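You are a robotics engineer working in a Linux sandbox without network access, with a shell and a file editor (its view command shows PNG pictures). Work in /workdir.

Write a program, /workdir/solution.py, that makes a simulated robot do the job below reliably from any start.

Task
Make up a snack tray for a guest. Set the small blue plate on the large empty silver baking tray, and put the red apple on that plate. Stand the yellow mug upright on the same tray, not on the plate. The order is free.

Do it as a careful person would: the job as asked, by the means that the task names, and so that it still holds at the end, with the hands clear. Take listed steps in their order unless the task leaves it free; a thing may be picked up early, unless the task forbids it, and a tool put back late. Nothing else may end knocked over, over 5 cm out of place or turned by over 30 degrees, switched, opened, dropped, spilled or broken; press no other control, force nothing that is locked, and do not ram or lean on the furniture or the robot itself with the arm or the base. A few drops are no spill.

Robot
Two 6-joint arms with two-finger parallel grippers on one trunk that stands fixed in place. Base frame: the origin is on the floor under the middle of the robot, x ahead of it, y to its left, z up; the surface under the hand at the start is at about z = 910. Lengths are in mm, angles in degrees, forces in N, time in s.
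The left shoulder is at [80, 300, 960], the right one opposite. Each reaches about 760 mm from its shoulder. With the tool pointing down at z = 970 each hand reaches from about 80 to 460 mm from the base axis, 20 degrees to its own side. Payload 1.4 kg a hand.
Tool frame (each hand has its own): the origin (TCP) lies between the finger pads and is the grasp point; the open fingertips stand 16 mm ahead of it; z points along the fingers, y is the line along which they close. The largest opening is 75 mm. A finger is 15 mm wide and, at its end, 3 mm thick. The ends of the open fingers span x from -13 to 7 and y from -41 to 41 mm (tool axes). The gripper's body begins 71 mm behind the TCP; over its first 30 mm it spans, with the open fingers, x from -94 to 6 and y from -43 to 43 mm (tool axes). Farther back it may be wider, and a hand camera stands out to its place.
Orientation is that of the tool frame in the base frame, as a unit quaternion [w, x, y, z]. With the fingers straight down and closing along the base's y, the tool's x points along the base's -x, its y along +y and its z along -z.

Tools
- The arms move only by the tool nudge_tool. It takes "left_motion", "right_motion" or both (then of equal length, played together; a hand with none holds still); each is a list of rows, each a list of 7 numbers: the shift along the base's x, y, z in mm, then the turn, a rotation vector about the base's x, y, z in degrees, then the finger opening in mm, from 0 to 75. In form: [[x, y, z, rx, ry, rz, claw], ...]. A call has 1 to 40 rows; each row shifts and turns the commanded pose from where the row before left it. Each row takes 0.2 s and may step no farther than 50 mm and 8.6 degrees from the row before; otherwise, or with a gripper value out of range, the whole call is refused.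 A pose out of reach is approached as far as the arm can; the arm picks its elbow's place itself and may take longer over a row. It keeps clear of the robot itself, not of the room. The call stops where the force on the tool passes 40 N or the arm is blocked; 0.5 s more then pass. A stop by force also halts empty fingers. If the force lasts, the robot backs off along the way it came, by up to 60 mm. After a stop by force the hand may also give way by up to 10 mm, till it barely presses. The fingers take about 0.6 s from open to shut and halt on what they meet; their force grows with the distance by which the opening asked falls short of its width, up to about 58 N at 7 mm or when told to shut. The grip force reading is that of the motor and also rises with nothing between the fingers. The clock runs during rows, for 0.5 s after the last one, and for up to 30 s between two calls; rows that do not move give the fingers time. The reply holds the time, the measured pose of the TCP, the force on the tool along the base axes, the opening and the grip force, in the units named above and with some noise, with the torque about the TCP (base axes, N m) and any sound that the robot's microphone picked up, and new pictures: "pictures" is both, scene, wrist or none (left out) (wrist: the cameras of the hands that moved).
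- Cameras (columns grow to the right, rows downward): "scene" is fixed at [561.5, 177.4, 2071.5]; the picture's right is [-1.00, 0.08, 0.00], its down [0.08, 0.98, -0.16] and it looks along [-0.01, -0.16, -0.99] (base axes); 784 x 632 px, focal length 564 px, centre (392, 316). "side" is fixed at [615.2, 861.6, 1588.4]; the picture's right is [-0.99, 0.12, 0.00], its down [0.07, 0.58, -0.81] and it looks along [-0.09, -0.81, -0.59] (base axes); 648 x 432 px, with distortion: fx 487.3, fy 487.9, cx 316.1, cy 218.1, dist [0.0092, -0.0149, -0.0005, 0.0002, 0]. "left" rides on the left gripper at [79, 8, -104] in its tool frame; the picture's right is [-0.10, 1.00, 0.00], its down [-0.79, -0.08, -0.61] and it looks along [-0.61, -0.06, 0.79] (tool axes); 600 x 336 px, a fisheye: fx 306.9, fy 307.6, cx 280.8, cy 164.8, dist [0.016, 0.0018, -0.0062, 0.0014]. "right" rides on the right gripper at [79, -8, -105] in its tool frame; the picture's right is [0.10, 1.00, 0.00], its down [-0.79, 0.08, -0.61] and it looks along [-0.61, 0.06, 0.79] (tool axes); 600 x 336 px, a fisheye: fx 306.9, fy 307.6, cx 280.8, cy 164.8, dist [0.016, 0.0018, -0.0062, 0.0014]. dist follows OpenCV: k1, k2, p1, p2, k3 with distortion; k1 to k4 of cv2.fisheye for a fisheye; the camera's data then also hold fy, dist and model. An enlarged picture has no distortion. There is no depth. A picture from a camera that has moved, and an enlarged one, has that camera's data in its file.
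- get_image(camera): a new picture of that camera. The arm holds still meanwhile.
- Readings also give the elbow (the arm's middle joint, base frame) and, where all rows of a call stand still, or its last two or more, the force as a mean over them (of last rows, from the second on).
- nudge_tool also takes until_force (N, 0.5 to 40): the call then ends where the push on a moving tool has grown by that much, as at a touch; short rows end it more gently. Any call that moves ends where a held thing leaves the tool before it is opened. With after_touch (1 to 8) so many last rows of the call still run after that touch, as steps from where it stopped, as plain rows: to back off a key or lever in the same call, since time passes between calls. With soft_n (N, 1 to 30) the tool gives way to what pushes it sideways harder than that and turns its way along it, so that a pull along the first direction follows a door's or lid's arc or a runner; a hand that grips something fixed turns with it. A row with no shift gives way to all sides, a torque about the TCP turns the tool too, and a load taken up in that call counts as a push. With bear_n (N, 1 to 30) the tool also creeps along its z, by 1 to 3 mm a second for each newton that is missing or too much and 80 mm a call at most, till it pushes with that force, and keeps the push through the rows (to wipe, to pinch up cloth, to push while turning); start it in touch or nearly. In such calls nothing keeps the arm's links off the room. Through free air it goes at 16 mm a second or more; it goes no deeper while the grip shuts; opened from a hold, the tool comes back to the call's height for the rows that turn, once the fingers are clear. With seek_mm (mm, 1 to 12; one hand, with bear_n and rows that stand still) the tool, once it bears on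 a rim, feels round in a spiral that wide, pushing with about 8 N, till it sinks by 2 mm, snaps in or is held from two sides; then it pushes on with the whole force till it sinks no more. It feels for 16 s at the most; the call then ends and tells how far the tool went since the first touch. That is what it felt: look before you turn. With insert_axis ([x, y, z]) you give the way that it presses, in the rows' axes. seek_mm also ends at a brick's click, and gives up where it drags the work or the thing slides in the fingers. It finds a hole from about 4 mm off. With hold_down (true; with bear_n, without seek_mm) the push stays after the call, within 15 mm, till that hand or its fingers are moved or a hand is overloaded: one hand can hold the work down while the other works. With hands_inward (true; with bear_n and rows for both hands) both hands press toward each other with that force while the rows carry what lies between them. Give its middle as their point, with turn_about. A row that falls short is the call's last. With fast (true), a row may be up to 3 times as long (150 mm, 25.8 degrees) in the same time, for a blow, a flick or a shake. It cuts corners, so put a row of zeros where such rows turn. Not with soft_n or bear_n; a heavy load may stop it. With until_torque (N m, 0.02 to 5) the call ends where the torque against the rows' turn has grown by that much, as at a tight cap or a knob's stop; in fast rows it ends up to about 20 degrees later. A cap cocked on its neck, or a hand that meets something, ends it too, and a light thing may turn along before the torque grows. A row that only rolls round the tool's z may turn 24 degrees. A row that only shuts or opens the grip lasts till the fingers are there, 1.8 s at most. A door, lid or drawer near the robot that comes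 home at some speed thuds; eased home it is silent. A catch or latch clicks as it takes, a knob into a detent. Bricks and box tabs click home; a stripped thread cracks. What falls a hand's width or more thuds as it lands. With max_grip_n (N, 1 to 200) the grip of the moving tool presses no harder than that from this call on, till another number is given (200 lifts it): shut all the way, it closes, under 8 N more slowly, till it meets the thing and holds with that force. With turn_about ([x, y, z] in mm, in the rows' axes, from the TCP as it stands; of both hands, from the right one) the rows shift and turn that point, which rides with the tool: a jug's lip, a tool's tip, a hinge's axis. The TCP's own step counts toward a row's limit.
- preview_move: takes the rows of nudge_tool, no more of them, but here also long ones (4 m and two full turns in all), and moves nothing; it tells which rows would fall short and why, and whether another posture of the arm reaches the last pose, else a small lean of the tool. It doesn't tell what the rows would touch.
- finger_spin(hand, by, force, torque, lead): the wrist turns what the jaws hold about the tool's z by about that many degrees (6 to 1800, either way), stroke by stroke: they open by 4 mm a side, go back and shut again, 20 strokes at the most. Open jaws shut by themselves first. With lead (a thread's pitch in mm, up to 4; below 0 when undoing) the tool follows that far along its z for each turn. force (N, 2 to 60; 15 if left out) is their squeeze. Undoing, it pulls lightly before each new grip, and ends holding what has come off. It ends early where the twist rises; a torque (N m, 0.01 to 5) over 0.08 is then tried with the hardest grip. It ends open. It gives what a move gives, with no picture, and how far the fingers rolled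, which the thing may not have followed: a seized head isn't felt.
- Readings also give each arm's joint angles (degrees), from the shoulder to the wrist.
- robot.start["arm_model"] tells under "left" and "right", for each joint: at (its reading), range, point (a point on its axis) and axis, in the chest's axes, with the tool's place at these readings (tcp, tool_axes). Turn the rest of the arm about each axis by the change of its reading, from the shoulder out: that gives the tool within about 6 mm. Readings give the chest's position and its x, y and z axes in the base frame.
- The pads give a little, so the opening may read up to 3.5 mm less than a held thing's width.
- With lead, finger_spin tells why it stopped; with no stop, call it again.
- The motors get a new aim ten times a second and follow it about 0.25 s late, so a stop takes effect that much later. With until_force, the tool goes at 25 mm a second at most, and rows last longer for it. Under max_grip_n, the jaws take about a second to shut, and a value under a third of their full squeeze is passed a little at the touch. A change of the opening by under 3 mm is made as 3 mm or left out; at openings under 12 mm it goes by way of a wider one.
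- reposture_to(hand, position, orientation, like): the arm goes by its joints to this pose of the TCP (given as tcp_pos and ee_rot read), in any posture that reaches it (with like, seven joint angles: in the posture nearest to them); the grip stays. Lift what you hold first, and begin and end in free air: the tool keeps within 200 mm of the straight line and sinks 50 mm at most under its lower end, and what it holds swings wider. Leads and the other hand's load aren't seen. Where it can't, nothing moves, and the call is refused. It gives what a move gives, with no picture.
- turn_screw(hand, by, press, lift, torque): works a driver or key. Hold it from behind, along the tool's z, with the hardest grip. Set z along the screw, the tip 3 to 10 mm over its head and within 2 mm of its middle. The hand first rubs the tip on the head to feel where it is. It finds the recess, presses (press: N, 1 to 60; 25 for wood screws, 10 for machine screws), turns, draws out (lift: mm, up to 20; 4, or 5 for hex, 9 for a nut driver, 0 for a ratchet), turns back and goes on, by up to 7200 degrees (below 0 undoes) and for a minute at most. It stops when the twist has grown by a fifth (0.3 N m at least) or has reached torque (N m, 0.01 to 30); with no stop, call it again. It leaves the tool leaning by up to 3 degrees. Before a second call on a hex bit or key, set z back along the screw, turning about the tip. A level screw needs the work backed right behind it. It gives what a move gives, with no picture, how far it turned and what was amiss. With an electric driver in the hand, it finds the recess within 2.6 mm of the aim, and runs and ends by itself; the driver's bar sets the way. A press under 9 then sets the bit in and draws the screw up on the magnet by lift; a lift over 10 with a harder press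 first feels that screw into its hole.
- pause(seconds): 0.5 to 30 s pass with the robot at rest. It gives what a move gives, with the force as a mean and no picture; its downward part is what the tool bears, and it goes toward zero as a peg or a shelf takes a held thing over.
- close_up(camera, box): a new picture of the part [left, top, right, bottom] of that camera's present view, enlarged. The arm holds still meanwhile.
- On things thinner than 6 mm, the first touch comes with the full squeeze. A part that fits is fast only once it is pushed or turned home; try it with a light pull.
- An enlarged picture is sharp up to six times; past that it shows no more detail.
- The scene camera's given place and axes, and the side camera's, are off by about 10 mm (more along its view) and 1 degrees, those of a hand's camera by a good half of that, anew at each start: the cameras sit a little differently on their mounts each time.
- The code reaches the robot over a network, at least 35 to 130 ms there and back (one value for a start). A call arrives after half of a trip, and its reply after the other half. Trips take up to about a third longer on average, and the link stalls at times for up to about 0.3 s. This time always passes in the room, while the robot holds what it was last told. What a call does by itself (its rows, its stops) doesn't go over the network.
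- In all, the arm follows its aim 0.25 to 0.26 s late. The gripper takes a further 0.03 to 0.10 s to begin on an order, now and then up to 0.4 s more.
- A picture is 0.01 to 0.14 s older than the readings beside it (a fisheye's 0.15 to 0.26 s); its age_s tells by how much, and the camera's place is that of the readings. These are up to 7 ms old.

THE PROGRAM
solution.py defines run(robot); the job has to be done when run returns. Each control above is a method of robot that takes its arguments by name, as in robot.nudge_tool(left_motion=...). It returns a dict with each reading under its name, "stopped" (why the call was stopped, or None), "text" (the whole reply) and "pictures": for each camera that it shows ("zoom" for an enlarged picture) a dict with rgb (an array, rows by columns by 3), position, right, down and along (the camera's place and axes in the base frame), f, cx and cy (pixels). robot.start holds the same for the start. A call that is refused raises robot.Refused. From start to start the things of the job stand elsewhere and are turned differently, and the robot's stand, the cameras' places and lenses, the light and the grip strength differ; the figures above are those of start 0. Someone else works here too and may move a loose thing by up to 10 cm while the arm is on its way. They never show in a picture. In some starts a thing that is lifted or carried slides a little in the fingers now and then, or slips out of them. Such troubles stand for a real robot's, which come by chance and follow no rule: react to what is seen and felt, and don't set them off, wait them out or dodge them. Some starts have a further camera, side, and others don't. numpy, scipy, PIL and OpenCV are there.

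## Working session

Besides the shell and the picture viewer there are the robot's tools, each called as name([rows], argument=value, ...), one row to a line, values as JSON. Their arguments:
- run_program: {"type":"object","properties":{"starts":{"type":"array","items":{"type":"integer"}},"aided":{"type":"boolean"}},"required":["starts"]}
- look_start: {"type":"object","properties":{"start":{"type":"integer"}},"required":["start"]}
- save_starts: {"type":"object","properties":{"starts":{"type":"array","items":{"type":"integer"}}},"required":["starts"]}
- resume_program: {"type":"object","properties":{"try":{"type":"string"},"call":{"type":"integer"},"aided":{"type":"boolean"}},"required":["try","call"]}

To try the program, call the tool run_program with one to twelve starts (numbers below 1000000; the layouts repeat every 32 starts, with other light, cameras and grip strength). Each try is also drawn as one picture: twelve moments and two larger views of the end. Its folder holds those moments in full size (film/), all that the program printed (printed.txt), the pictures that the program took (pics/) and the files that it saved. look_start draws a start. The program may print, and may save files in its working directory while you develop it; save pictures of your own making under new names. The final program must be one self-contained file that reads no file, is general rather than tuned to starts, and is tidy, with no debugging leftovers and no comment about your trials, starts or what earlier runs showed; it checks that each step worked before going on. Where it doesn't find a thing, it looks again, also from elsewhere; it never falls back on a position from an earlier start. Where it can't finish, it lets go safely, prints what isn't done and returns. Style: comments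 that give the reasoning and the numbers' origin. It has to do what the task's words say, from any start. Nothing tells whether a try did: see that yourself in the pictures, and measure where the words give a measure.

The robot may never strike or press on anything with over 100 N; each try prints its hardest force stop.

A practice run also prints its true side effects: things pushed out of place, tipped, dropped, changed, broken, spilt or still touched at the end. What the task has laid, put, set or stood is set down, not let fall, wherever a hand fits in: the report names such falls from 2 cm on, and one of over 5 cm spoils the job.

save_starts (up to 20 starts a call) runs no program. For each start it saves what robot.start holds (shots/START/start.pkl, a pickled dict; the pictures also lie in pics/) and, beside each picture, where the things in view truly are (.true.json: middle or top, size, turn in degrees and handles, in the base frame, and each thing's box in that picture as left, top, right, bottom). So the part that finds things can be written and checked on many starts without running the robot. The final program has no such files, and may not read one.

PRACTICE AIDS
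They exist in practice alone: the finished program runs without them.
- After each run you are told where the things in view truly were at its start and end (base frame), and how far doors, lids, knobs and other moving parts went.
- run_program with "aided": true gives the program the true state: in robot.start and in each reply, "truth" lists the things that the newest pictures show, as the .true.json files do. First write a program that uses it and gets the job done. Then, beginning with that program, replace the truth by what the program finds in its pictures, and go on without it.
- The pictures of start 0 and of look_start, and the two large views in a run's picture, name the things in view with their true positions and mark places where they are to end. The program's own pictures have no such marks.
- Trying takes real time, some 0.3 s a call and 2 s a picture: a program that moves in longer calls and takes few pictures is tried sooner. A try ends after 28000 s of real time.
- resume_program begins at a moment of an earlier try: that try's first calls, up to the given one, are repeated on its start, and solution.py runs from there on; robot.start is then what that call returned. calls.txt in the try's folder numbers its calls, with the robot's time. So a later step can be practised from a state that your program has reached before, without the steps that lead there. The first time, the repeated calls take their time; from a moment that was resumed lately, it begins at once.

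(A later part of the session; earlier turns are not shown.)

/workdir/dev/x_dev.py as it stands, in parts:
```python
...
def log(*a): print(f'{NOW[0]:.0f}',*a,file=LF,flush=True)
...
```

```bash
cd /workdir; for s in 393 457 489 521 553; do echo == $s; awk '/PLAN left apple/{f=1} f' runs/034_start$s/log.txt | grep -v "SURVEY\|offset\|PLAN right" | awk '/locate apple/{l=$0;next} /apple in tool/{print l} /PLAN left mug/{exit} {print}' | cut -c1-165 | head -16; done; grep "apple" runs/034_start361/log.txt | grep locate | head -4 | cut -c1-190
```

```text
== 393
89 PLAN left apple mug_first False cost 3.29 4.0 tilt 67.0 yaw -13 y [0.4 0.7 0.5]
96    move 20 to [697.8 275.6 999.5] tilt 67.0 err [0.1 3.7 5.8] zmax 1108.0
98 PLAN left apple mug_first False cost 4.08 4.78 tilt 67.0 yaw -14 y [0.4 0.7 0.5]
108    settle [748.  259.6 981.7] err [ 0.5  0.  -4.5] [0.2 0.3 0.1] sag [-0.1 -0.6 -0.2  0.  -0.  -0. ]
110    settle [767.7 254.8 973.1] err [ 0.7 -1.1  3.4] [ 0.  -0.4  0.1] sag [ 0.   0.4 -0.1  0.4 -0.1  0.1]
106  v18 locate apple [776.3 253.7 936.9] d [-2.4  0.8 -0.7] up [-0. -0.] m0.68 v1.00 tool [ 4.2 -1.3 30.4] w75.0 T[783. 256. 940.] tilt0 yaw80
110    apple in tool [ 6.1 -2.  10.9]
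112    grip 0.0 62.1 28.7 [767.8 254.3 973. ]
122    TEXT ['stopped in row 23 (left hand): the held thing left the tool; the commanded pose is now the measured one']
122 TROUBLE the left arm stopped: stopped in row 23 (left hand): the held thing left the tool; the commanded pose is now the measured one
122 recover at [ 668.2  217.  1018.6] 5.1 T[753. 247. 941.] tilt87 yaw139
123    grip 75.0 75.0 0.0 [ 668.2  217.3 1018.6]
128    move 15 to [ 222.6  393.8 1064.3] tilt 34.0 err [2.  2.7 3.1] zmax 1084.0
128 recovered T[753. 247. 941.] tilt87 yaw139
128 PLAN left apple mug_first False cost 1.68 1.86 tilt 61.0 yaw -15 y [0.4 0.8 0.4]
136    move 17 to [ 666.3  265.7 1035.3] tilt 60.0 err [-2.5 -4.6 -5.9] zmax 1107.0
== 457
93 PLAN left apple mug_first False cost 2.84 3.34 tilt 64.0 yaw -14 y [0.4 0.8 0.4]
101    move 19 to [ 693.   274.9 1004. ] tilt 64.0 err [ 2.   0.2 -7.5] zmax 1112.0
103 PLAN left apple mug_first False cost 3.98 4.93 tilt 70.0 yaw -14 y [0.4 0.7 0.6]
114    settle [746.5 259.7 980.8] err [-0.3 -0.9 -5.2] [-0.1  0.4 -0.2] sag [-0.  -0.5 -0.4  0.   0.2 -0. ]
111  v18 locate apple [775.6 253.8 937.5] d [-2.2  0.6 -1.2] up [ 0. -0.] m0.71 v1.00 tool [ 5.3 -2.8 31.3] w75.0 T[783. 256. 940.] tilt0 yaw80
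116    apple in tool [ 4.3 -0.7 11.5]
117    grip 0.0 62.1 29.7 [766.3 254.3 975.6]
124    move 11 to [ 656.9  209.6 1016. ] tilt 63.0 err [ 0.8  0.6 -7.4] zmax 1016.0
124    bearings [-4.2  0.8 27.5]
128    move 10 to [ 539.8  163.  1020. ] tilt 59.0 err [-0.  -0.8  2.3] zmax 1020.0
128    bearings [-1.4  0.1 27.5]
132   LOWER to [542.7 162.3 988. ] tilt 58.0 yaw -23
137      down [1000.8, 995.0, 990.0, 987.4, 986.8, 986.5]
138    grip 75.0 75.0 0.4 [548.1 159.6 987.3]
144    move 16 to [ 222.7  393.9 1064.3] tilt 33.0 err [-0.3  0.9  0.5] zmax 1070.0
== 489
72 PLAN left apple mug_first False cost 3.34 4.01 tilt 67.0 yaw -13 y [0.4 0.7 0.5]
81    move 19 to [698.7 276.9 999.5] tilt 67.0 err [0.9 0.8 1.4] zmax 1107.0
83 PLAN left apple mug_first False cost 3.75 4.4 tilt 67.0 yaw -14 y [0.4 0.7 0.5]
91  v14 locate apple [776.8 253.  936.7] d [-1.5 -0.1 -0.8] up [ 0. -0.] m0.72 v1.00 tool [ 5.5 -3.  32.1] w75.0 T[783. 256. 940.] tilt0 yaw80
96    apple in tool [ 2.6 -1.4 10.3]
98    grip 0.0 62.3 29.6 [769.7 254.5 973.2]
107    move 11 to [ 656.1  220.3 1012.9] tilt 63.0 err [-4.6 -0.  -3.5] zmax 1013.0
107    bearings [-16.6   7.3  26.7]
111    move 10 to [ 536.7  189.7 1016.9] tilt 62.0 err [3.7 0.9 5.5] zmax 1017.0
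111    bearings [-13.6  10.1  26.7]
114   LOWER to [539.7 192.5 984.9] tilt 62.0 yaw -55
122      down [997.8, 991.7, 984.6, 979.9, 976.5, 976.1, 975.2]
123    grip 75.0 75.0 0.0 [544.  189.8 976.3]
130    move 22 to [ 222.6  393.9 1064.4] tilt 33.0 err [-1.2 -2.4  0.9] zmax 1083.0
== 521
72 PLAN left apple mug_first False cost 3.46 4.16 tilt 67.0 yaw -14 y [0.4 0.7 0.5]
81    move 20 to [700.1 274.1 999.5] tilt 67.0 err [0.5 3.9 0.4] zmax 1109.0
83 PLAN left apple mug_first False cost 3.78 4.48 tilt 67.0 yaw -14 y [0.4 0.7 0.5]
99    settle [769.5 253.7 972.2] err [0.3 0.2 4.7] [ 0.2 -0.6  0.1] sag [-0.1  0.9 -1.5  1.  -0.   0. ]
94  v14 locate apple [778.2 252.6 936. ] d [-0.1 -0.6 -1.4] up [-0. -0.] m0.80 v1.00 tool [ 4.5 -1.4 32.4] w75.0 T[783. 256. 940.] tilt0 yaw80
99    apple in tool [ 6.2 -3.5 12. ]
100    grip 0.0 61.9 29.1 [771.7 253.7 977.3]
109    move 10 to [ 659.6  213.4 1015.8] tilt 62.0 err [ -6.3   0.8 -19.8] zmax 1016.0
109    bearings [-8.7 20.  26. ]
113    move 12 to [ 538.7  167.  1019.8] tilt 62.0 err [0.1 0.8 4.7] zmax 1020.0
113    bearings [-10.3  18.7  26. ]
117   LOWER to [537.1 165.8 987.8] tilt 62.0 yaw -16
123      down [1002.3, 996.8, 990.6, 986.3, 984.9, 984.4]
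124    grip 75.0 74.8 0.1 [540.5 164.4 985.1]
130    move 17 to [ 222.5  393.8 1064.2] tilt 34.0 err [ 0.2 -0.6  4.3] zmax 1066.0
== 553
74 PLAN left apple mug_first False cost 3.12 3.82 tilt 67.0 yaw -13 y [0.4 0.7 0.5]
82    move 20 to [694.7 278.5 999.5] tilt 67.0 err [-0.9  0.4 -1.7] zmax 1108.0
84 PLAN left apple mug_first False cost 3.99 4.81 tilt 70.0 yaw -14 y [0.4 0.7 0.6]
95  v14 locate apple [777.3 253.  936.4] d [-1.9 -0.4 -1.7] up [0. 0.] m0.78 v1.00 tool [ 5.3 -1.1 31. ] w75.0 T[783. 256. 940.] tilt0 yaw80
100    apple in tool [0.3 1.2 9.3]
101    grip 0.0 62.7 29.0 [769.8 255.2 970.3]
106    settle [769.7 255.1 995.6] err [-0.5 -0.8 -6.5] [ 0.1  0.4 -0. ] sag [ 0.  -0.5 -1.8 -0.7 -0.1  0.1]
109    move 11 to [ 657.   216.9 1009. ] tilt 66.0 err [1.1 0.6 2.2] zmax 1009.0
109    bearings [-14.2   6.2  26.4]
114    move 10 to [ 539.4  184.4 1013. ] tilt 65.0 err [5.6 0.1 8. ] zmax 1013.0
114    bearings [-11.9   8.4  26.4]
118   LOWER to [541.7 186.6 981. ] tilt 64.0 yaw -54
126      down [998.5, 993.8, 986.3, 982.9, 976.1, 974.3, 974.1, 973.3]
127    grip 75.0 74.6 0.3 [545.9 185.  974.7]
134    move 22 to [ 222.4  393.8 1064.4] tilt 33.0 err [ 1.  -1.7  2. ] zmax 1070.0
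83  v12 locate apple [879.3 264.8 946.1] d [26.6 -0.8 36.1] up [-0.  0.] m1.00 v1.00 tool [-13.9  55.9 174.9] w75.0 T[878. 267. 940.] tilt0 yaw109
89  v13 locate apple [875.4 266.4 944.2] d [-3.9  1.6 -1.9] up [-0. -0.] m0.82 v1.00 tool [ 2.1 -0.9 90.6] w75.0 T[878. 267. 940.] tilt0 yaw109
111  v15 locate apple [886.9 262.8 946.1] d [-17.9  -5.6   0. ] up [-0. -0.] m0.83 v1.00 tool [ 4.  -0.4 93.9] w75.0 T[878. 267. 940.] tilt0 yaw109
117  v16 locate apple [877.5 264.1 942.1] d [-9.4  1.4 -4. ] up [-0. -0.] m0.86 v1.00 tool [ 7.7 -6.5 86.8] w75.0 T[878. 267. 940.] tilt0 yaw109
```

```bash
cd /workdir; for s in 457 489; do echo == $s; awk '/PLAN left mug/{f=1} f' runs/034_start$s/log.txt | grep -v "SURVEY\|offset\|PLAN right" | awk '{print} /recovered/{exit}' | cut -c1-185 | tail -11; done; echo; grep -h -B3 "TROUBLE the .* left the tool" runs/029_start417/log.txt | cut -c1-170; python3 - <<'E'
import glob,re,collections
n=collections.Counter(); k=collections.Counter()
for f in sorted(glob.glob('/workdir/runs/0*_start*/log.txt')):
    b=int(f.split('/')[-2][:3])
    if b<17 or b in (25,26,27): continue
    shape=None
    for l in open(f):
        if ' PLAN ' in l: shape=l.split()[3]
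        if 'grip 0.0' in l: n[shape]+=1
        if 'TROUBLE' in l and ('left the tool' in l or 'slipped' in l): k[shape]+=1
print(n,k)
E
```

```text
== 457
158  v22 locate mug [549.9 444.8 925.5] d [-2.5 -0.6 -0.6] up [-5.7 -2. ] m0.83 v0.81 tool [30.7 36.9 71.6] w39.8 T[536.2 435.5 956. ] tilt0 yaw21
164    grip 0.0 6.1 51.3 [540.8 402.6 999. ]
168  v23 locate mug [545.1 440.9 946.8] d [-1.7  1.5  4.1] up [-3.8 -2.5] m0.81 v0.68 tool [13.9 37.3 27.2] w6.1 T[535.1 433.8 978. ] tilt1 yaw20
171    move 11 to [ 521.   302.1 1046.4] tilt 37.0 err [ 0.8 -1.2  1.9] zmax 1046.0
172  v24 locate mug [531.2 339.6 972.8] d [-0.1  0.5  0.1] up [-3.3 -2. ] m0.80 v0.68 tool [14.1 37.5 27. ] w6.1 T[ 521.4  337.3 1004. ] tilt2 yaw12
175    TEXT ['stopped in row 9 (left hand): the held thing left the tool; the commanded pose is now the measured one']
175 TROUBLE the left arm stopped: stopped in row 9 (left hand): the held thing left the tool; the commanded pose is now the measured one
175 recover at [ 508.2  203.7 1062.4] 0.0 T[513.1 260.8 967. ] tilt31 yaw20
176    grip 40.0 40.0 0.1 [ 508.2  203.9 1062.4]
181    move 14 to [ 222.7  393.9 1064.3] tilt 33.0 err [-2.2 -0.8  4.3] zmax 1141.0
181 recovered T[513.1 260.8 967. ] tilt31 yaw20
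== 489
138 PLAN left mug mug_first False cost 0.23 0.26 tilt 34.0 yaw 26 y [-0.4  0.9  0. ]
142  v17 locate mug [550.7 449.6 925. ] d [-0.3  4.6 -1.7] up [-4.7 -2.5] m0.86 v0.82 tool [ 35.9 -33.4 108.3] w40.1 T[536.2 435.5 956. ] tilt0 yaw21
145  v18 locate mug [548.9 448.  924. ] d [-1.8 -1.6 -1.1] up [-4.9 -2.8] m0.84 v0.80 tool [ 30.5 -38.5  70.4] w40.1 T[536.2 435.5 956. ] tilt0 yaw21
149    grip 0.0 7.6 51.2 [ 521.2  475.8 1001.9]
154  v19 locate mug [547.5 448.7 947.1] d [-1.7  0.3  0.7] up [-3.6 -2.7] m0.77 v0.66 tool [ 15.  -37.2  29.4] w7.6 T[538.7 438.4 977. ] tilt1 yaw25
156    TEXT ['stopped in row 5 (left hand): the held thing left the tool; the commanded pose is now the measured one']
156 TROUBLE the left arm stopped: stopped in row 5 (left hand): the held thing left the tool; the commanded pose is now the measured one
156 recover at [ 526.7  474.1 1068.5] 0.0 T[518.8 462.7 956. ] tilt0 yaw17
157    grip 40.0 40.0 0.0 [ 526.8  473.9 1068.6]
162    move 13 to [ 222.6  393.9 1064.4] tilt 33.0 err [-0.6 -0.7  6.6] zmax 1150.0
162 recovered T[518.8 462.7 956. ] tilt0 yaw17

37    grip 0.0 3.4 53.3 [ 455.4 -305.8  929.8]
41  v5 locate plate [ 522.7 -311.9  925.6] d [ 1.9  1.5 -1.6] up [4.2 6. ] m0.95 v0.63 tool [-0.9 29.9 64.3] w3.4 
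44    TEXT ['stopped in row 10 (right hand): the held thing left the tool; the commanded pose is now the measured one']
44 TROUBLE the right arm stopped: stopped in row 10 (right hand): the held thing left the tool; the commanded pose is now the measured one
Counter({'apple': 68, 'plate': 62, 'mug': 61}) Counter({'apple': 2, 'mug': 2, 'plate': 1})
```

run_program(starts=[428,429,430,431,432,433,434,435,436,437,438,439])

```text
start 428: the program ran to its end; ended at 194 s after 134 calls; force stops 0; side effects: none; picture: runs/035_start428/film.png
truly, at the start (base frame, mm): small plate middle [529.0, -363.0, 934.0], turned 81.0 degrees; baking tray middle [629.0, 81.0, 919.0], turned 9.0 degrees; eating apple middle [617.0, 411.0, 940.0], turned 145.0 degrees; mug middle [472.0, 463.0, 956.0], turned 133.0 degrees; granite worktop saver middle [530.0, -350.0, 917.0], turned -178.0 degrees; teapot lid middle [578.0, -745.0, 1037.0], turned -180.0 degrees; lettuce heart middle [728.0, 420.0, 933.0], turned -180.0 degrees
truly, at the end (base frame, mm): small plate middle [651.0, 109.0, 924.0], turned 116.0 degrees; baking tray middle [629.0, 81.0, 919.0], turned 9.0 degrees; eating apple middle [658.0, 102.0, 949.0], turned 108.0 degrees; mug middle [529.0, 53.0, 960.0], turned 82.0 degrees; granite worktop saver middle [530.0, -350.0, 917.0], turned -178.0 degrees
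The snack tray is made up.

start 429: the program ran to its end; ended at 191 s after 134 calls; force stops 0; side effects: none; picture: runs/035_start429/film.png
truly, at the start (base frame, mm): small plate middle [498.0, -395.0, 934.0], turned -9.0 degrees; baking tray middle [568.0, 14.0, 919.0], turned -163.0 degrees; eating apple middle [622.0, 392.0, 940.0], turned -2.0 degrees; mug middle [442.0, 417.0, 956.0], turned 67.0 degrees; granite worktop saver middle [580.0, -400.0, 917.0], turned -178.0 degrees; crockery cupboard left door middle [394.0, 262.0, 498.0], turned to 0.0 degrees (shut 0.0, open 100.0); sink cupboard left door middle [132.0, -612.0, 498.0], turned to 0.0 degrees (shut 0.0, open 84.0); wrapped biscuit middle [663.0, -268.0, 937.0], turned -160.0 degrees
truly, at the end (base frame, mm): small plate middle [605.0, 49.0, 924.0], turned 39.0 degrees; baking tray middle [568.0, 14.0, 919.0], turned -163.0 degrees; eating apple middle [612.0, 57.0, 949.0], turned -56.0 degrees; mug middle [466.0, 33.0, 960.0], turned -14.0 degrees; granite worktop saver middle [580.0, -400.0, 917.0], turned -178.0 degrees
truly, parts that move: crockery cupboard left door turns from 0 (shut) to 100 (open) degrees: 0 at the start, 0 to 0 on the way, 0 at the end; sink cupboard left door turns from 0 (shut) to 84 (open) degrees: 0 at the start, 0 to 0 on the way, 0 at the end
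The snack tray is made up.

start 430: the program ran to its end; ended at 196 s after 129 calls; force stops 0; side effects: biscuit was pushed out of place; picture: runs/035_start430/film.png
truly, at the start (base frame, mm): small plate middle [535.0, -430.0, 934.0], turned -37.0 degrees; baking tray middle [681.0, 1.0, 919.0], turned -170.0 degrees; eating apple middle [627.0, 387.0, 940.0], turned -26.0 degrees; mug middle [542.0, 274.0, 956.0], turned -173.0 degrees; granite worktop saver middle [580.0, -400.0, 917.0], turned -178.0 degrees; crockery cupboard left door middle [394.0, 262.0, 498.0], turned to 0.0 degrees (shut 0.0, open 100.0); sink cupboard left door middle [132.0, -612.0, 498.0], turned to 0.0 degrees (shut 0.0, open 84.0)
truly, at the end (base frame, mm): small plate middle [694.0, 35.0, 924.0], turned 2.0 degrees; baking tray middle [681.0, 1.0, 919.0], turned -170.0 degrees; eating apple middle [681.0, 38.0, 949.0], turned -80.0 degrees; mug middle [564.0, -11.0, 960.0], turned 137.0 degrees; granite worktop saver middle [580.0, -400.0, 917.0], turned -178.0 degrees
truly, parts that move: crockery cupboard left door turns from 0 (shut) to 100 (open) degrees: 0 at the start, 0 to 0 on the way, 0 at the end; sink cupboard left door turns from 0 (shut) to 84 (open) degrees: 0 at the start, 0 to 0 on the way, 0 at the end
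The snack tray is made up.

start 431: the program ran to its end; ended at 190 s after 124 calls; force stops 0; side effects: none; picture: runs/035_start431/film.png
truly, at the start (base frame, mm): small plate middle [448.0, -450.0, 934.0], turned -106.0 degrees; baking tray middle [492.0, -81.0, 919.0], turned 170.0 degrees; eating apple middle [580.0, 226.0, 940.0], turned -89.0 degrees; mug middle [406.0, 178.0, 956.0], turned -98.0 degrees; granite worktop saver middle [530.0, -550.0, 917.0], turned -178.0 degrees; wrapped biscuit middle [613.0, -418.0, 937.0], turned -160.0 degrees; wrapped biscuit middle [615.0, -415.0, 928.0], turned -120.0 degrees; lettuce heart middle [728.0, 220.0, 933.0], turned -180.0 degrees
truly, at the end (base frame, mm): small plate middle [527.0, -75.0, 924.0], turned -59.0 degrees; baking tray middle [492.0, -81.0, 919.0], turned 170.0 degrees; eating apple middle [532.0, -81.0, 949.0], turned -113.0 degrees; mug middle [376.0, -82.0, 960.0], turned -118.0 degrees; granite worktop saver middle [530.0, -550.0, 917.0], turned -178.0 degrees; wrapped biscuit middle [613.0, -418.0, 937.0], turned -160.0 degrees; wrapped biscuit middle [615.0, -415.0, 928.0], turned -120.0 degrees
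truly, parts that move: crockery cupboard right door turns from 0 (shut) to 88 (open) degrees: 0 at the start, 0 to 0 on the way, 0 at the end
The snack tray is made up.

start 432: the program ran to its end; ended at 261 s after 169 calls; force stops 0; side effects: keeper tipped; picture: runs/035_start432/film.png
truly, at the start (base frame, mm): small plate middle [490.0, -401.0, 934.0], turned -5.0 degrees; baking tray middle [596.0, -121.0, 919.0], turned -178.0 degrees; eating apple middle [731.0, 139.0, 940.0], turned -58.0 degrees; mug middle [433.0, 325.0, 956.0], turned 134.0 degrees; granite worktop saver middle [580.0, -500.0, 917.0], turned -178.0 degrees; crockery cupboard left door middle [394.0, 162.0, 498.0], turned to 0.0 degrees (shut 0.0, open 100.0); sink cupboard left door middle [132.0, -712.0, 498.0], turned to 0.0 degrees (shut 0.0, open 84.0); wrapped biscuit middle [663.0, -368.0, 937.0], turned -160.0 degrees; wrapped biscuit middle [665.0, -365.0, 928.0], turned -120.0 degrees
truly, at the end (base frame, mm): small plate middle [622.0, -97.0, 924.0], turned 30.0 degrees; baking tray middle [596.0, -121.0, 919.0], turned -178.0 degrees; eating apple middle [619.0, -89.0, 949.0], turned -84.0 degrees; mug middle [461.0, -60.0, 960.0], turned 145.0 degrees; granite worktop saver middle [580.0, -500.0, 917.0], turned -178.0 degrees
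truly, parts that move: crockery cupboard left door turns from 0 (shut) to 100 (open) degrees: 0 at the start, 0 to 0 on the way, 0 at the end; sink cupboard left door turns from 0 (shut) to 84 (open) degrees: 0 at the start, 0 to 0 on the way, 0 at the end
Looking again: the plate is not seen where it was
Looking again: the left arm stopped: stopped in row 12 (left hand): the held thing left the tool; the commanded pose is now the measured one
Looking again: the apple is not seen where it was
The snack tray is made up.

start 433: the program ran to its end; ended at 188 s after 133 calls; force stops 0; side effects: none; picture: runs/035_start433/film.png
truly, at the start (base frame, mm): small plate middle [520.0, -451.0, 934.0], turned 153.0 degrees; baking tray middle [523.0, 9.0, 919.0], turned 14.0 degrees; eating apple middle [674.0, 268.0, 940.0], turned 143.0 degrees; mug middle [551.0, 408.0, 956.0], turned 27.0 degrees; granite worktop saver middle [580.0, -400.0, 917.0], turned -178.0 degrees; crockery cupboard left door middle [394.0, 262.0, 498.0], turned to 0.0 degrees (shut 0.0, open 100.0); sink cupboard left door middle [132.0, -612.0, 498.0], turned to 0.0 degrees (shut 0.0, open 84.0)
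truly, at the end (base frame, mm): small plate middle [573.0, 44.0, 924.0], turned -153.0 degrees; baking tray middle [523.0, 9.0, 919.0], turned 14.0 degrees; eating apple middle [587.0, 39.0, 949.0], turned 120.0 degrees; mug middle [456.0, 16.0, 960.0], turned -23.0 degrees; granite worktop saver middle [580.0, -400.0, 917.0], turned -178.0 degrees
truly, parts that move: crockery cupboard left door turns from 0 (shut) to 100 (open) degrees: 0 at the start, 0 to 0 on the way, 0 at the end; sink cupboard left door turns from 0 (shut) to 84 (open) degrees: 0 at the start, 0 to 0 on the way, 0 at the end
The snack tray is made up.

start 434: the program ran to its end; ended at 180 s after 127 calls; force stops 0; side effects: none; picture: runs/035_start434/film.png
truly, at the start (base frame, mm): small plate middle [581.0, -424.0, 934.0], turned 100.0 degrees; baking tray middle [561.0, 30.0, 919.0], turned -178.0 degrees; eating apple middle [667.0, 324.0, 940.0], turned 79.0 degrees; mug middle [530.0, 364.0, 956.0], turned 161.0 degrees; granite worktop saver middle [580.0, -400.0, 917.0], turned -178.0 degrees; wrapped biscuit middle [663.0, -268.0, 937.0], turned -160.0 degrees; wrapped biscuit middle [665.0, -265.0, 928.0], turned -120.0 degrees; crockery cupboard left door middle [394.0, 262.0, 498.0], turned to 0.0 degrees (shut 0.0, open 100.0); crockery cupboard right door middle [394.0, -254.0, 498.0], turned to 0.0 degrees (shut 0.0, open 88.0)
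truly, at the end (base frame, mm): small plate middle [591.0, 56.0, 924.0], turned 133.0 degrees; baking tray middle [561.0, 30.0, 919.0], turned -178.0 degrees; eating apple middle [598.0, 51.0, 949.0], turned 45.0 degrees; mug middle [448.0, 22.0, 960.0], turned 117.0 degrees; granite worktop saver middle [580.0, -400.0, 917.0], turned -178.0 degrees
truly, parts that move: crockery cupboard left door turns from 0 (shut) to 100 (open) degrees: 0 at the start, 0 to 0 on the way, 0 at the end; crockery cupboard right door turns from 0 (shut) to 88 (open) degrees: 0 at the start, 0 to 0 on the way, 0 at the end
The snack tray is made up.

start 435: the program ran to its end; ended at 198 s after 131 calls; force stops 0; side effects: none; picture: runs/035_start435/film.png
truly, at the start (base frame, mm): small plate middle [467.0, -462.0, 934.0], turned -20.0 degrees; baking tray middle [634.0, -18.0, 919.0], turned -179.0 degrees; eating apple middle [560.0, 246.0, 940.0], turned 30.0 degrees; mug middle [376.0, 214.0, 956.0], turned 71.0 degrees; granite worktop saver middle [530.0, -450.0, 917.0], turned -178.0 degrees; wrapped biscuit middle [613.0, -318.0, 937.0], turned -160.0 degrees; wrapped biscuit middle [615.0, -315.0, 928.0], turned -120.0 degrees; lettuce heart middle [728.0, 320.0, 933.0], turned -180.0 degrees
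truly, at the end (base frame, mm): small plate middle [645.0, 16.0, 924.0], turned 25.0 degrees; baking tray middle [634.0, -18.0, 919.0], turned -179.0 degrees; eating apple middle [648.0, 16.0, 949.0], turned 15.0 degrees; mug middle [526.0, -15.0, 960.0], turned 59.0 degrees; granite worktop saver middle [530.0, -450.0, 917.0], turned -178.0 degrees; wrapped biscuit middle [613.0, -318.0, 937.0], turned -160.0 degrees; wrapped biscuit middle [615.0, -315.0, 928.0], turned -120.0 degrees
The snack tray is made up.

start 436: the program ran to its end; ended at 183 s after 129 calls; force stops 0; side effects: none; picture: runs/035_start436/film.png
truly, at the start (base frame, mm): small plate middle [514.0, -251.0, 934.0], turned 118.0 degrees; baking tray middle [608.0, 87.0, 919.0], turned 12.0 degrees; eating apple middle [581.0, 346.0, 940.0], turned 120.0 degrees; mug middle [434.0, 456.0, 956.0], turned -105.0 degrees; granite worktop saver middle [580.0, -350.0, 917.0], turned -178.0 degrees; wrapped biscuit middle [663.0, -218.0, 937.0], turned -160.0 degrees; wrapped biscuit middle [665.0, -215.0, 928.0], turned -120.0 degrees; crockery cupboard left door middle [394.0, 312.0, 498.0], turned to 0.0 degrees (shut 0.0, open 100.0); crockery cupboard right door middle [394.0, -204.0, 498.0], turned to 0.0 degrees (shut 0.0, open 88.0)
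truly, at the end (base frame, mm): small plate middle [647.0, 119.0, 924.0], turned 142.0 degrees; baking tray middle [608.0, 87.0, 919.0], turned 12.0 degrees; eating apple middle [660.0, 112.0, 949.0], turned 95.0 degrees; mug middle [476.0, 105.0, 960.0], turned -138.0 degrees; granite worktop saver middle [580.0, -350.0, 917.0], turned -178.0 degrees
truly, parts that move: crockery cupboard left door turns from 0 (shut) to 100 (open) degrees: 0 at the start, 0 to 0 on the way, 0 at the end; crockery cupboard right door turns from 0 (shut) to 88 (open) degrees: 0 at the start, 0 to 0 on the way, 0 at the end
The snack tray is made up.

start 437: the program ran to its end; ended at 172 s after 124 calls; force stops 0; side effects: none; picture: runs/035_start437/film.png
truly, at the start (base frame, mm): small plate middle [503.0, -393.0, 934.0], turned 64.0 degrees; baking tray middle [479.0, 47.0, 919.0], turned 169.0 degrees; eating apple middle [716.0, 348.0, 940.0], turned -173.0 degrees; mug middle [461.0, 390.0, 956.0], turned -126.0 degrees; granite worktop saver middle [530.0, -350.0, 917.0], turned -178.0 degrees; teapot lid middle [578.0, -745.0, 1037.0], turned -180.0 degrees; lettuce heart middle [728.0, 420.0, 933.0], turned -180.0 degrees
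truly, at the end (base frame, mm): small plate middle [554.0, 57.0, 924.0], turned 109.0 degrees; baking tray middle [479.0, 47.0, 919.0], turned 170.0 degrees; eating apple middle [566.0, 49.0, 949.0], turned 145.0 degrees; mug middle [374.0, 100.0, 960.0], turned -174.0 degrees; granite worktop saver middle [530.0, -350.0, 917.0], turned -178.0 degrees
The snack tray is made up.

start 438: the program ran to its end; ended at 208 s after 135 calls; force stops 0; side effects: none; picture: runs/035_start438/film.png
truly, at the start (base frame, mm): small plate middle [453.0, -429.0, 934.0], turned -107.0 degrees; baking tray middle [556.0, -21.0, 919.0], turned -14.0 degrees; eating apple middle [633.0, 221.0, 940.0], turned 69.0 degrees; mug middle [487.0, 391.0, 956.0], turned 86.0 degrees; granite worktop saver middle [530.0, -450.0, 917.0], turned -178.0 degrees; wrapped biscuit middle [613.0, -318.0, 937.0], turned -160.0 degrees; wrapped biscuit middle [615.0, -315.0, 928.0], turned -120.0 degrees; lettuce heart middle [728.0, 320.0, 933.0], turned -180.0 degrees
truly, at the end (base frame, mm): small plate middle [581.0, -4.0, 924.0], turned -30.0 degrees; baking tray middle [556.0, -21.0, 919.0], turned -14.0 degrees; eating apple middle [581.0, -12.0, 949.0], turned 28.0 degrees; mug middle [447.0, -31.0, 960.0], turned 60.0 degrees; granite worktop saver middle [530.0, -450.0, 917.0], turned -178.0 degrees; wrapped biscuit middle [613.0, -318.0, 937.0], turned -160.0 degrees; wrapped biscuit middle [615.0, -315.0, 928.0], turned -120.0 degrees
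The snack tray is made up.

start 439: the program ran to its end; ended at 204 s after 144 calls; force stops 0; side effects: none; picture: runs/035_start439/film.png
truly, at the start (base frame, mm): small plate middle [499.0, -369.0, 934.0], turned 81.0 degrees; baking tray middle [534.0, 77.0, 919.0], turned -176.0 degrees; eating apple middle [613.0, 400.0, 940.0], turned -151.0 degrees; mug middle [484.0, 379.0, 956.0], turned 53.0 degrees; granite worktop saver middle [580.0, -300.0, 917.0], turned -178.0 degrees; crockery cupboard left door middle [394.0, 362.0, 498.0], turned to 0.0 degrees (shut 0.0, open 100.0); teapot lid middle [628.0, -695.0, 1037.0], turned -180.0 degrees; teapot middle [622.0, -698.0, 969.0], turned -152.0 degrees
truly, at the end (base frame, mm): small plate middle [583.0, 110.0, 924.0], turned 108.0 degrees; baking tray middle [534.0, 77.0, 919.0], turned -176.0 degrees; eating apple middle [576.0, 120.0, 949.0], turned 179.0 degrees; mug middle [439.0, 50.0, 960.0], turned 9.0 degrees; granite worktop saver middle [580.0, -300.0, 917.0], turned -178.0 degrees
truly, parts that move: crockery cupboard left door turns from 0 (shut) to 100 (open) degrees: 0 at the start, 0 to 0 on the way, 0 at the end
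Looking again: the plate is not seen where it was
The snack tray is made up.
```

```bash
cd /workdir; grep -v "offset" runs/035_start430/log.txt | cut -c1-175 | sed -n 1,30p; echo; awk '/PLAN left apple/{f=1} f' runs/035_start432/log.txt | grep -v "offset\|PLAN right" | cut -c1-185 | head -22
```

```text
5    move 8 to [ 222.4  393.8 1064.3] tilt 33.0 err [-0.  -1.4  2.6] zmax 1064.0
6 cal left 0.81 [  76.     6.6 -101.3]
10    move 8 to [ 222.5 -394.1 1064.2] tilt 33.0 err [2.2 0.8 3.6] zmax 1064.0
11 cal right 0.67 [  78.8   -7.9 -107.2]
11 v0 SURVEY tray [683.2   3.  910. ] 10 m1.00 | plate [ 537.5 -420.8  924. ] m0.73 | mug [557.7 278.1 910. ] m0.78 h-170 | apple [629.2 388.1 910. ] m1.00 clutter 134
11 PLAN right plate mug_first True cost 0.0 3.02 tilt 60.0 yaw -14 y [ 0.5 -0.1  0.9]
20    move 18 to [ 399.6 -380.8 1006.3] tilt 60.0 err [-0.2 -1.2 -2.7] zmax 1068.0
22  v1 locate plate [ 536.4 -431.1  918.2] d [ -1.  -10.3  -5.8] up [-0.  -0.6] m0.99 v0.78 tool [-13.3  14.2 159.4] w19.5 
22 PLAN right plate mug_first True cost 0.0 3.17 tilt 60.0 yaw -15 y [ 0.5 -0.1  0.9]
25  v2 locate plate [ 534.4 -430.1  919.2] d [-2.  1.  1.] up [ 0.1 -0.8] m1.00 v0.76 tool [ -4.1  31.6 144.9] w19.5 
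28  v3 locate plate [ 536.2 -430.5  918.9] d [ 1.8 -0.4 -0.3] up [ 0.1 -0.7] m0.96 v0.78 tool [ -5.1  31.9 103.5] w19.5 
31  v4 locate plate [ 535.9 -429.1  918.4] d [-0.3  1.4 -0.4] up [ 0.4 -0.7] m0.96 v0.77 tool [-4.3 32.6 83.5] w19.5 
34    grip 0.0 3.4 56.0 [ 471.9 -405.9  939.9]
38  v5 locate plate [ 536.4 -430.2  942.5] d [1.1 0.7 0.9] up [-0.8 -0.3] m0.96 v0.59 tool [-4.2 32.5 61. ] w3.4 
41    move 10 to [ 462.4 -299.9  949.8] tilt 60.0 err [3.1 0.1 0.9] zmax 956.0
42  v6 locate plate [ 534.6 -310.   930.4] d [ 0.4 -0.7 -0.1] up [-1.   0.2] m0.94 v0.59 tool [-4.8 32.6 61.4] w3.4 
44    move 10 to [ 517.8 -200.1  974. ] tilt 59.0 err [-1.7 -2.2 -0.2] zmax 974.0
45  v7 locate plate [ 585.5 -208.5  952.4] d [-0.3 -8.6 -0.3] up [0.6 5.9] m0.93 v0.60 tool [-11.6  31.9  60.9] w3.4 
48    move 10 to [ 568.9 -101.   973.7] tilt 60.0 err [-1.3  1.8  0.4] zmax 974.0
49  v8 locate plate NONE 
49    bearings [-2.5 -2.5 -5.6]
53    move 10 to [620.9   5.6 965.7] tilt 61.0 err [-1.3 -0.6  1.1] zmax 966.0
54  v9 locate plate [684.2  31.3 945.9] d [ 0.   0.4 -0.1] up [-0.2 -1.6] m0.81 v0.60 tool [-11.7  31.8  60.9] w3.4 
54    bearings [-2.6 -0.5 -5.6]
56   LOWER to [621.2   6.7 930.6] tilt 59.0 yaw 35
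61      down [952.1, 942.7, 937.2, 935.7, 934.5]
62    grip 20.0 20.3 0.1 [625.1   8.6 934.4]
70    move 21 to [ 222.5 -394.1 1064.2] tilt 34.0 err [ 0.4 -3.4  1.3] zmax 1082.0
70 v10 SURVEY tray [683.1   3.  910. ] 10 m0.99 | plate [691.3  37.2 914. ] m0.88 | mug [557.7 278.1 910. ] m0.80 h-170 | apple [629.2 388.1 910. ] m1.00 clutter 132
70 PLAN left mug mug_first True cost 0.75 2.17 tilt 46.0 yaw -3 y [0. 1. 0.]

86 PLAN left apple mug_first False cost 1.9 2.8 tilt 61.0 yaw -24 y [0.5 0.7 0.4]
95    move 20 to [ 664.4  169.  1005.6] tilt 60.0 err [ 1.   3.4 -8.8] zmax 1111.0
97  v13 locate apple [729.4 137.  928.6] d [-8.8  0.1 18.6] up [-0. -0.] m0.89 v1.00 tool [-4.7 -4.2 82.3] w74.9 
97 PLAN left apple mug_first False cost 1.75 2.63 tilt 61.0 yaw -24 y [0.6 0.7 0.4]
101  v14 locate apple [729.7 135.9 929.7] d [ 0.3 -1.1  1.2] up [-0. -0.] m0.88 v1.00 tool [-0.7 -2.3 93.3] w74.9 
103  v15 locate apple [728.3 138.5 927.6] d [-1.4  2.6 -2.1] up [ 0. -0.] m0.91 v1.00 tool [ 5.4 -0.1 54.6] w74.9 
105  v16 locate apple [728.1 139.1 926.8] d [-0.2  0.6 -0.8] up [ 0. -0.] m0.80 v1.00 tool [ 2.7 -0.7 29.9] w74.9 
109    apple in tool [0.9 0.3 7.3]
110    grip 0.0 66.3 28.9 [722.4 140.8 961. ]
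118    TEXT ['stopped in row 12 (left hand): the held thing left the tool; the commanded pose is now the measured one']
118 TROUBLE the left arm stopped: stopped in row 12 (left hand): the held thing left the tool; the commanded pose is now the measured one
118 recover at [ 677.1   45.4 1008.6] 21.8 
119    grip 75.0 74.6 0.1 [ 677.4   45.8 1010.4]
126    move 20 to [ 222.4  393.8 1064.4] tilt 35.0 err [0.6 0.6 3.2] zmax 1106.0
126 recovered 
126 v17 SURVEY tray [ 594.2 -138.6  910. ] 2 m1.00 | plate [ 618.9 -114.6  914. ] m0.99 | mug [446.4 297.3 910. ] m0.88 h135 | apple [722.5  76.6 910. ] m1.00 clutter 122
126 PLAN left apple mug_first False cost 1.85 2.71 tilt 61.0 yaw -27 y [0.6 0.7 0.4]
134    move 20 to [ 649.   132.  1022.4] tilt 60.0 err [  0.4   1.1 -10.7] zmax 1111.0
137  v18 locate apple [757.8  69.5 919.1] d [ 37.2 -25.7  -7.7] up [-0.  0.] m0.73 v1.00 tool [-11.6  -1.5 139.9] w74.6 
137 TROUBLE the apple is not seen where it was
137 recover at [ 649.3  133.  1011.3] 74.6 
138    grip 75.0 74.6 0.0 [ 649.2  133.  1011.3]
```

View /workdir/runs/035_start430/film.png

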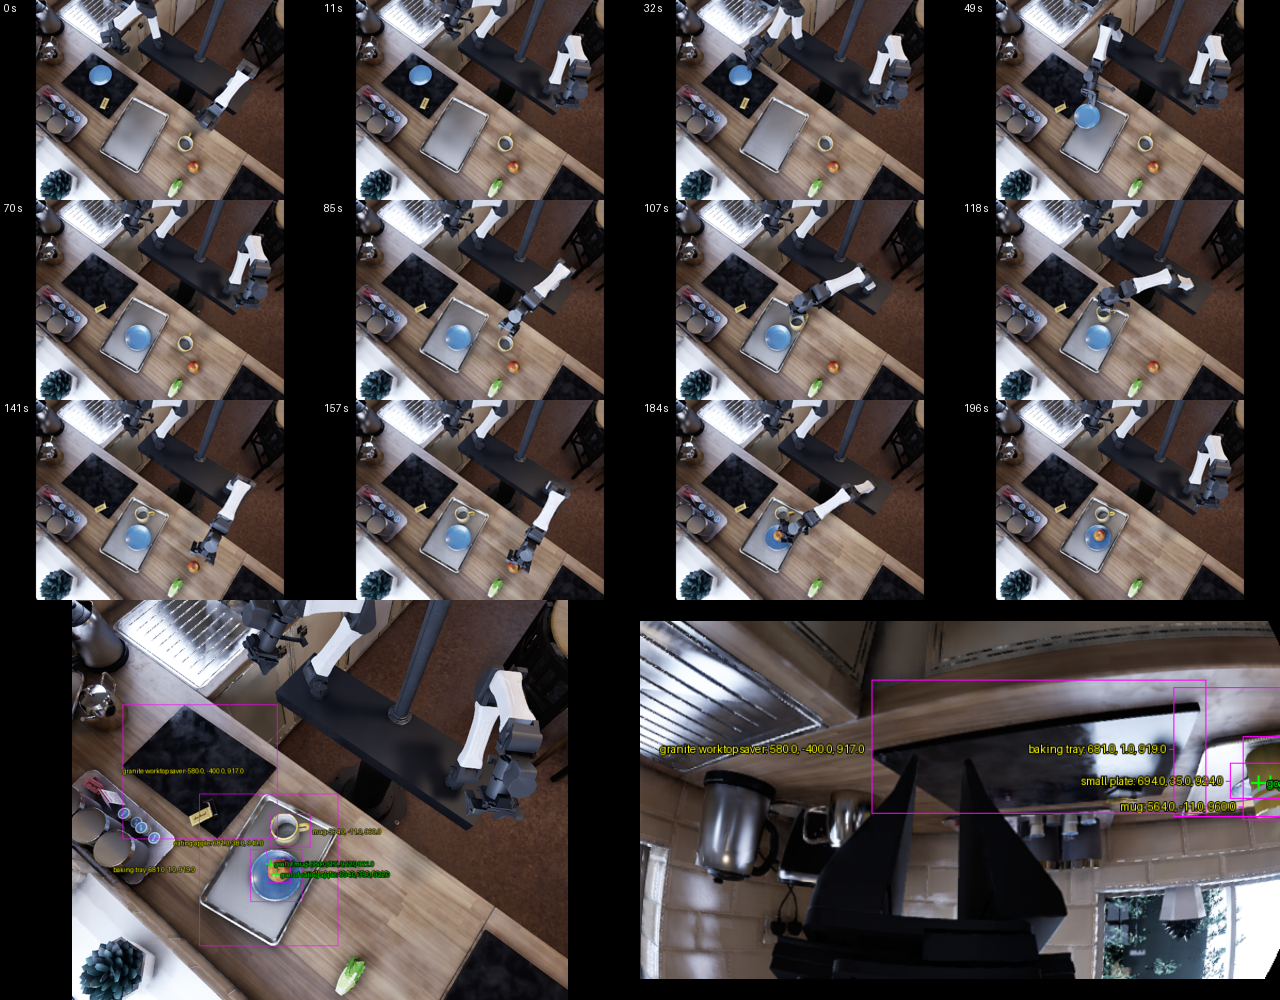

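```bash
cd /workdir; ls; ls dev; wc -l dev/p*.py
```

```text
__pycache__
dev
dev_v1
dev_v2
pics
runs
shots
solution.py
start0
view
build.sh
col.py
final_v1.py
final_v2.py
final_v3.py
lib.py
manh.py
mont.py
p0_const.py
p1_geom.py
p2_arm.py
p3_motion.py
p4_vision.py
p5_hand.py
p6_plan.py
p7_job.py
summ.py
t_cal.py
t_held.py
t_kin.py
t_lag.py
t_log.py
t_pic.py
t_plan.py
t_reach.py
t_scene.py
t_x.py
tips.py
tips2.py
x_again.py
x_base.py
x_blind.py
x_dev.py
x_drop.py
x_drop2.py
x_log.py
   25 dev/p0_const.py
  130 dev/p1_geom.py
   85 dev/p2_arm.py
  142 dev/p3_motion.py
  273 dev/p4_vision.py
   68 dev/p5_hand.py
  314 dev/p6_plan.py
  428 dev/p7_job.py
 1465 total
```

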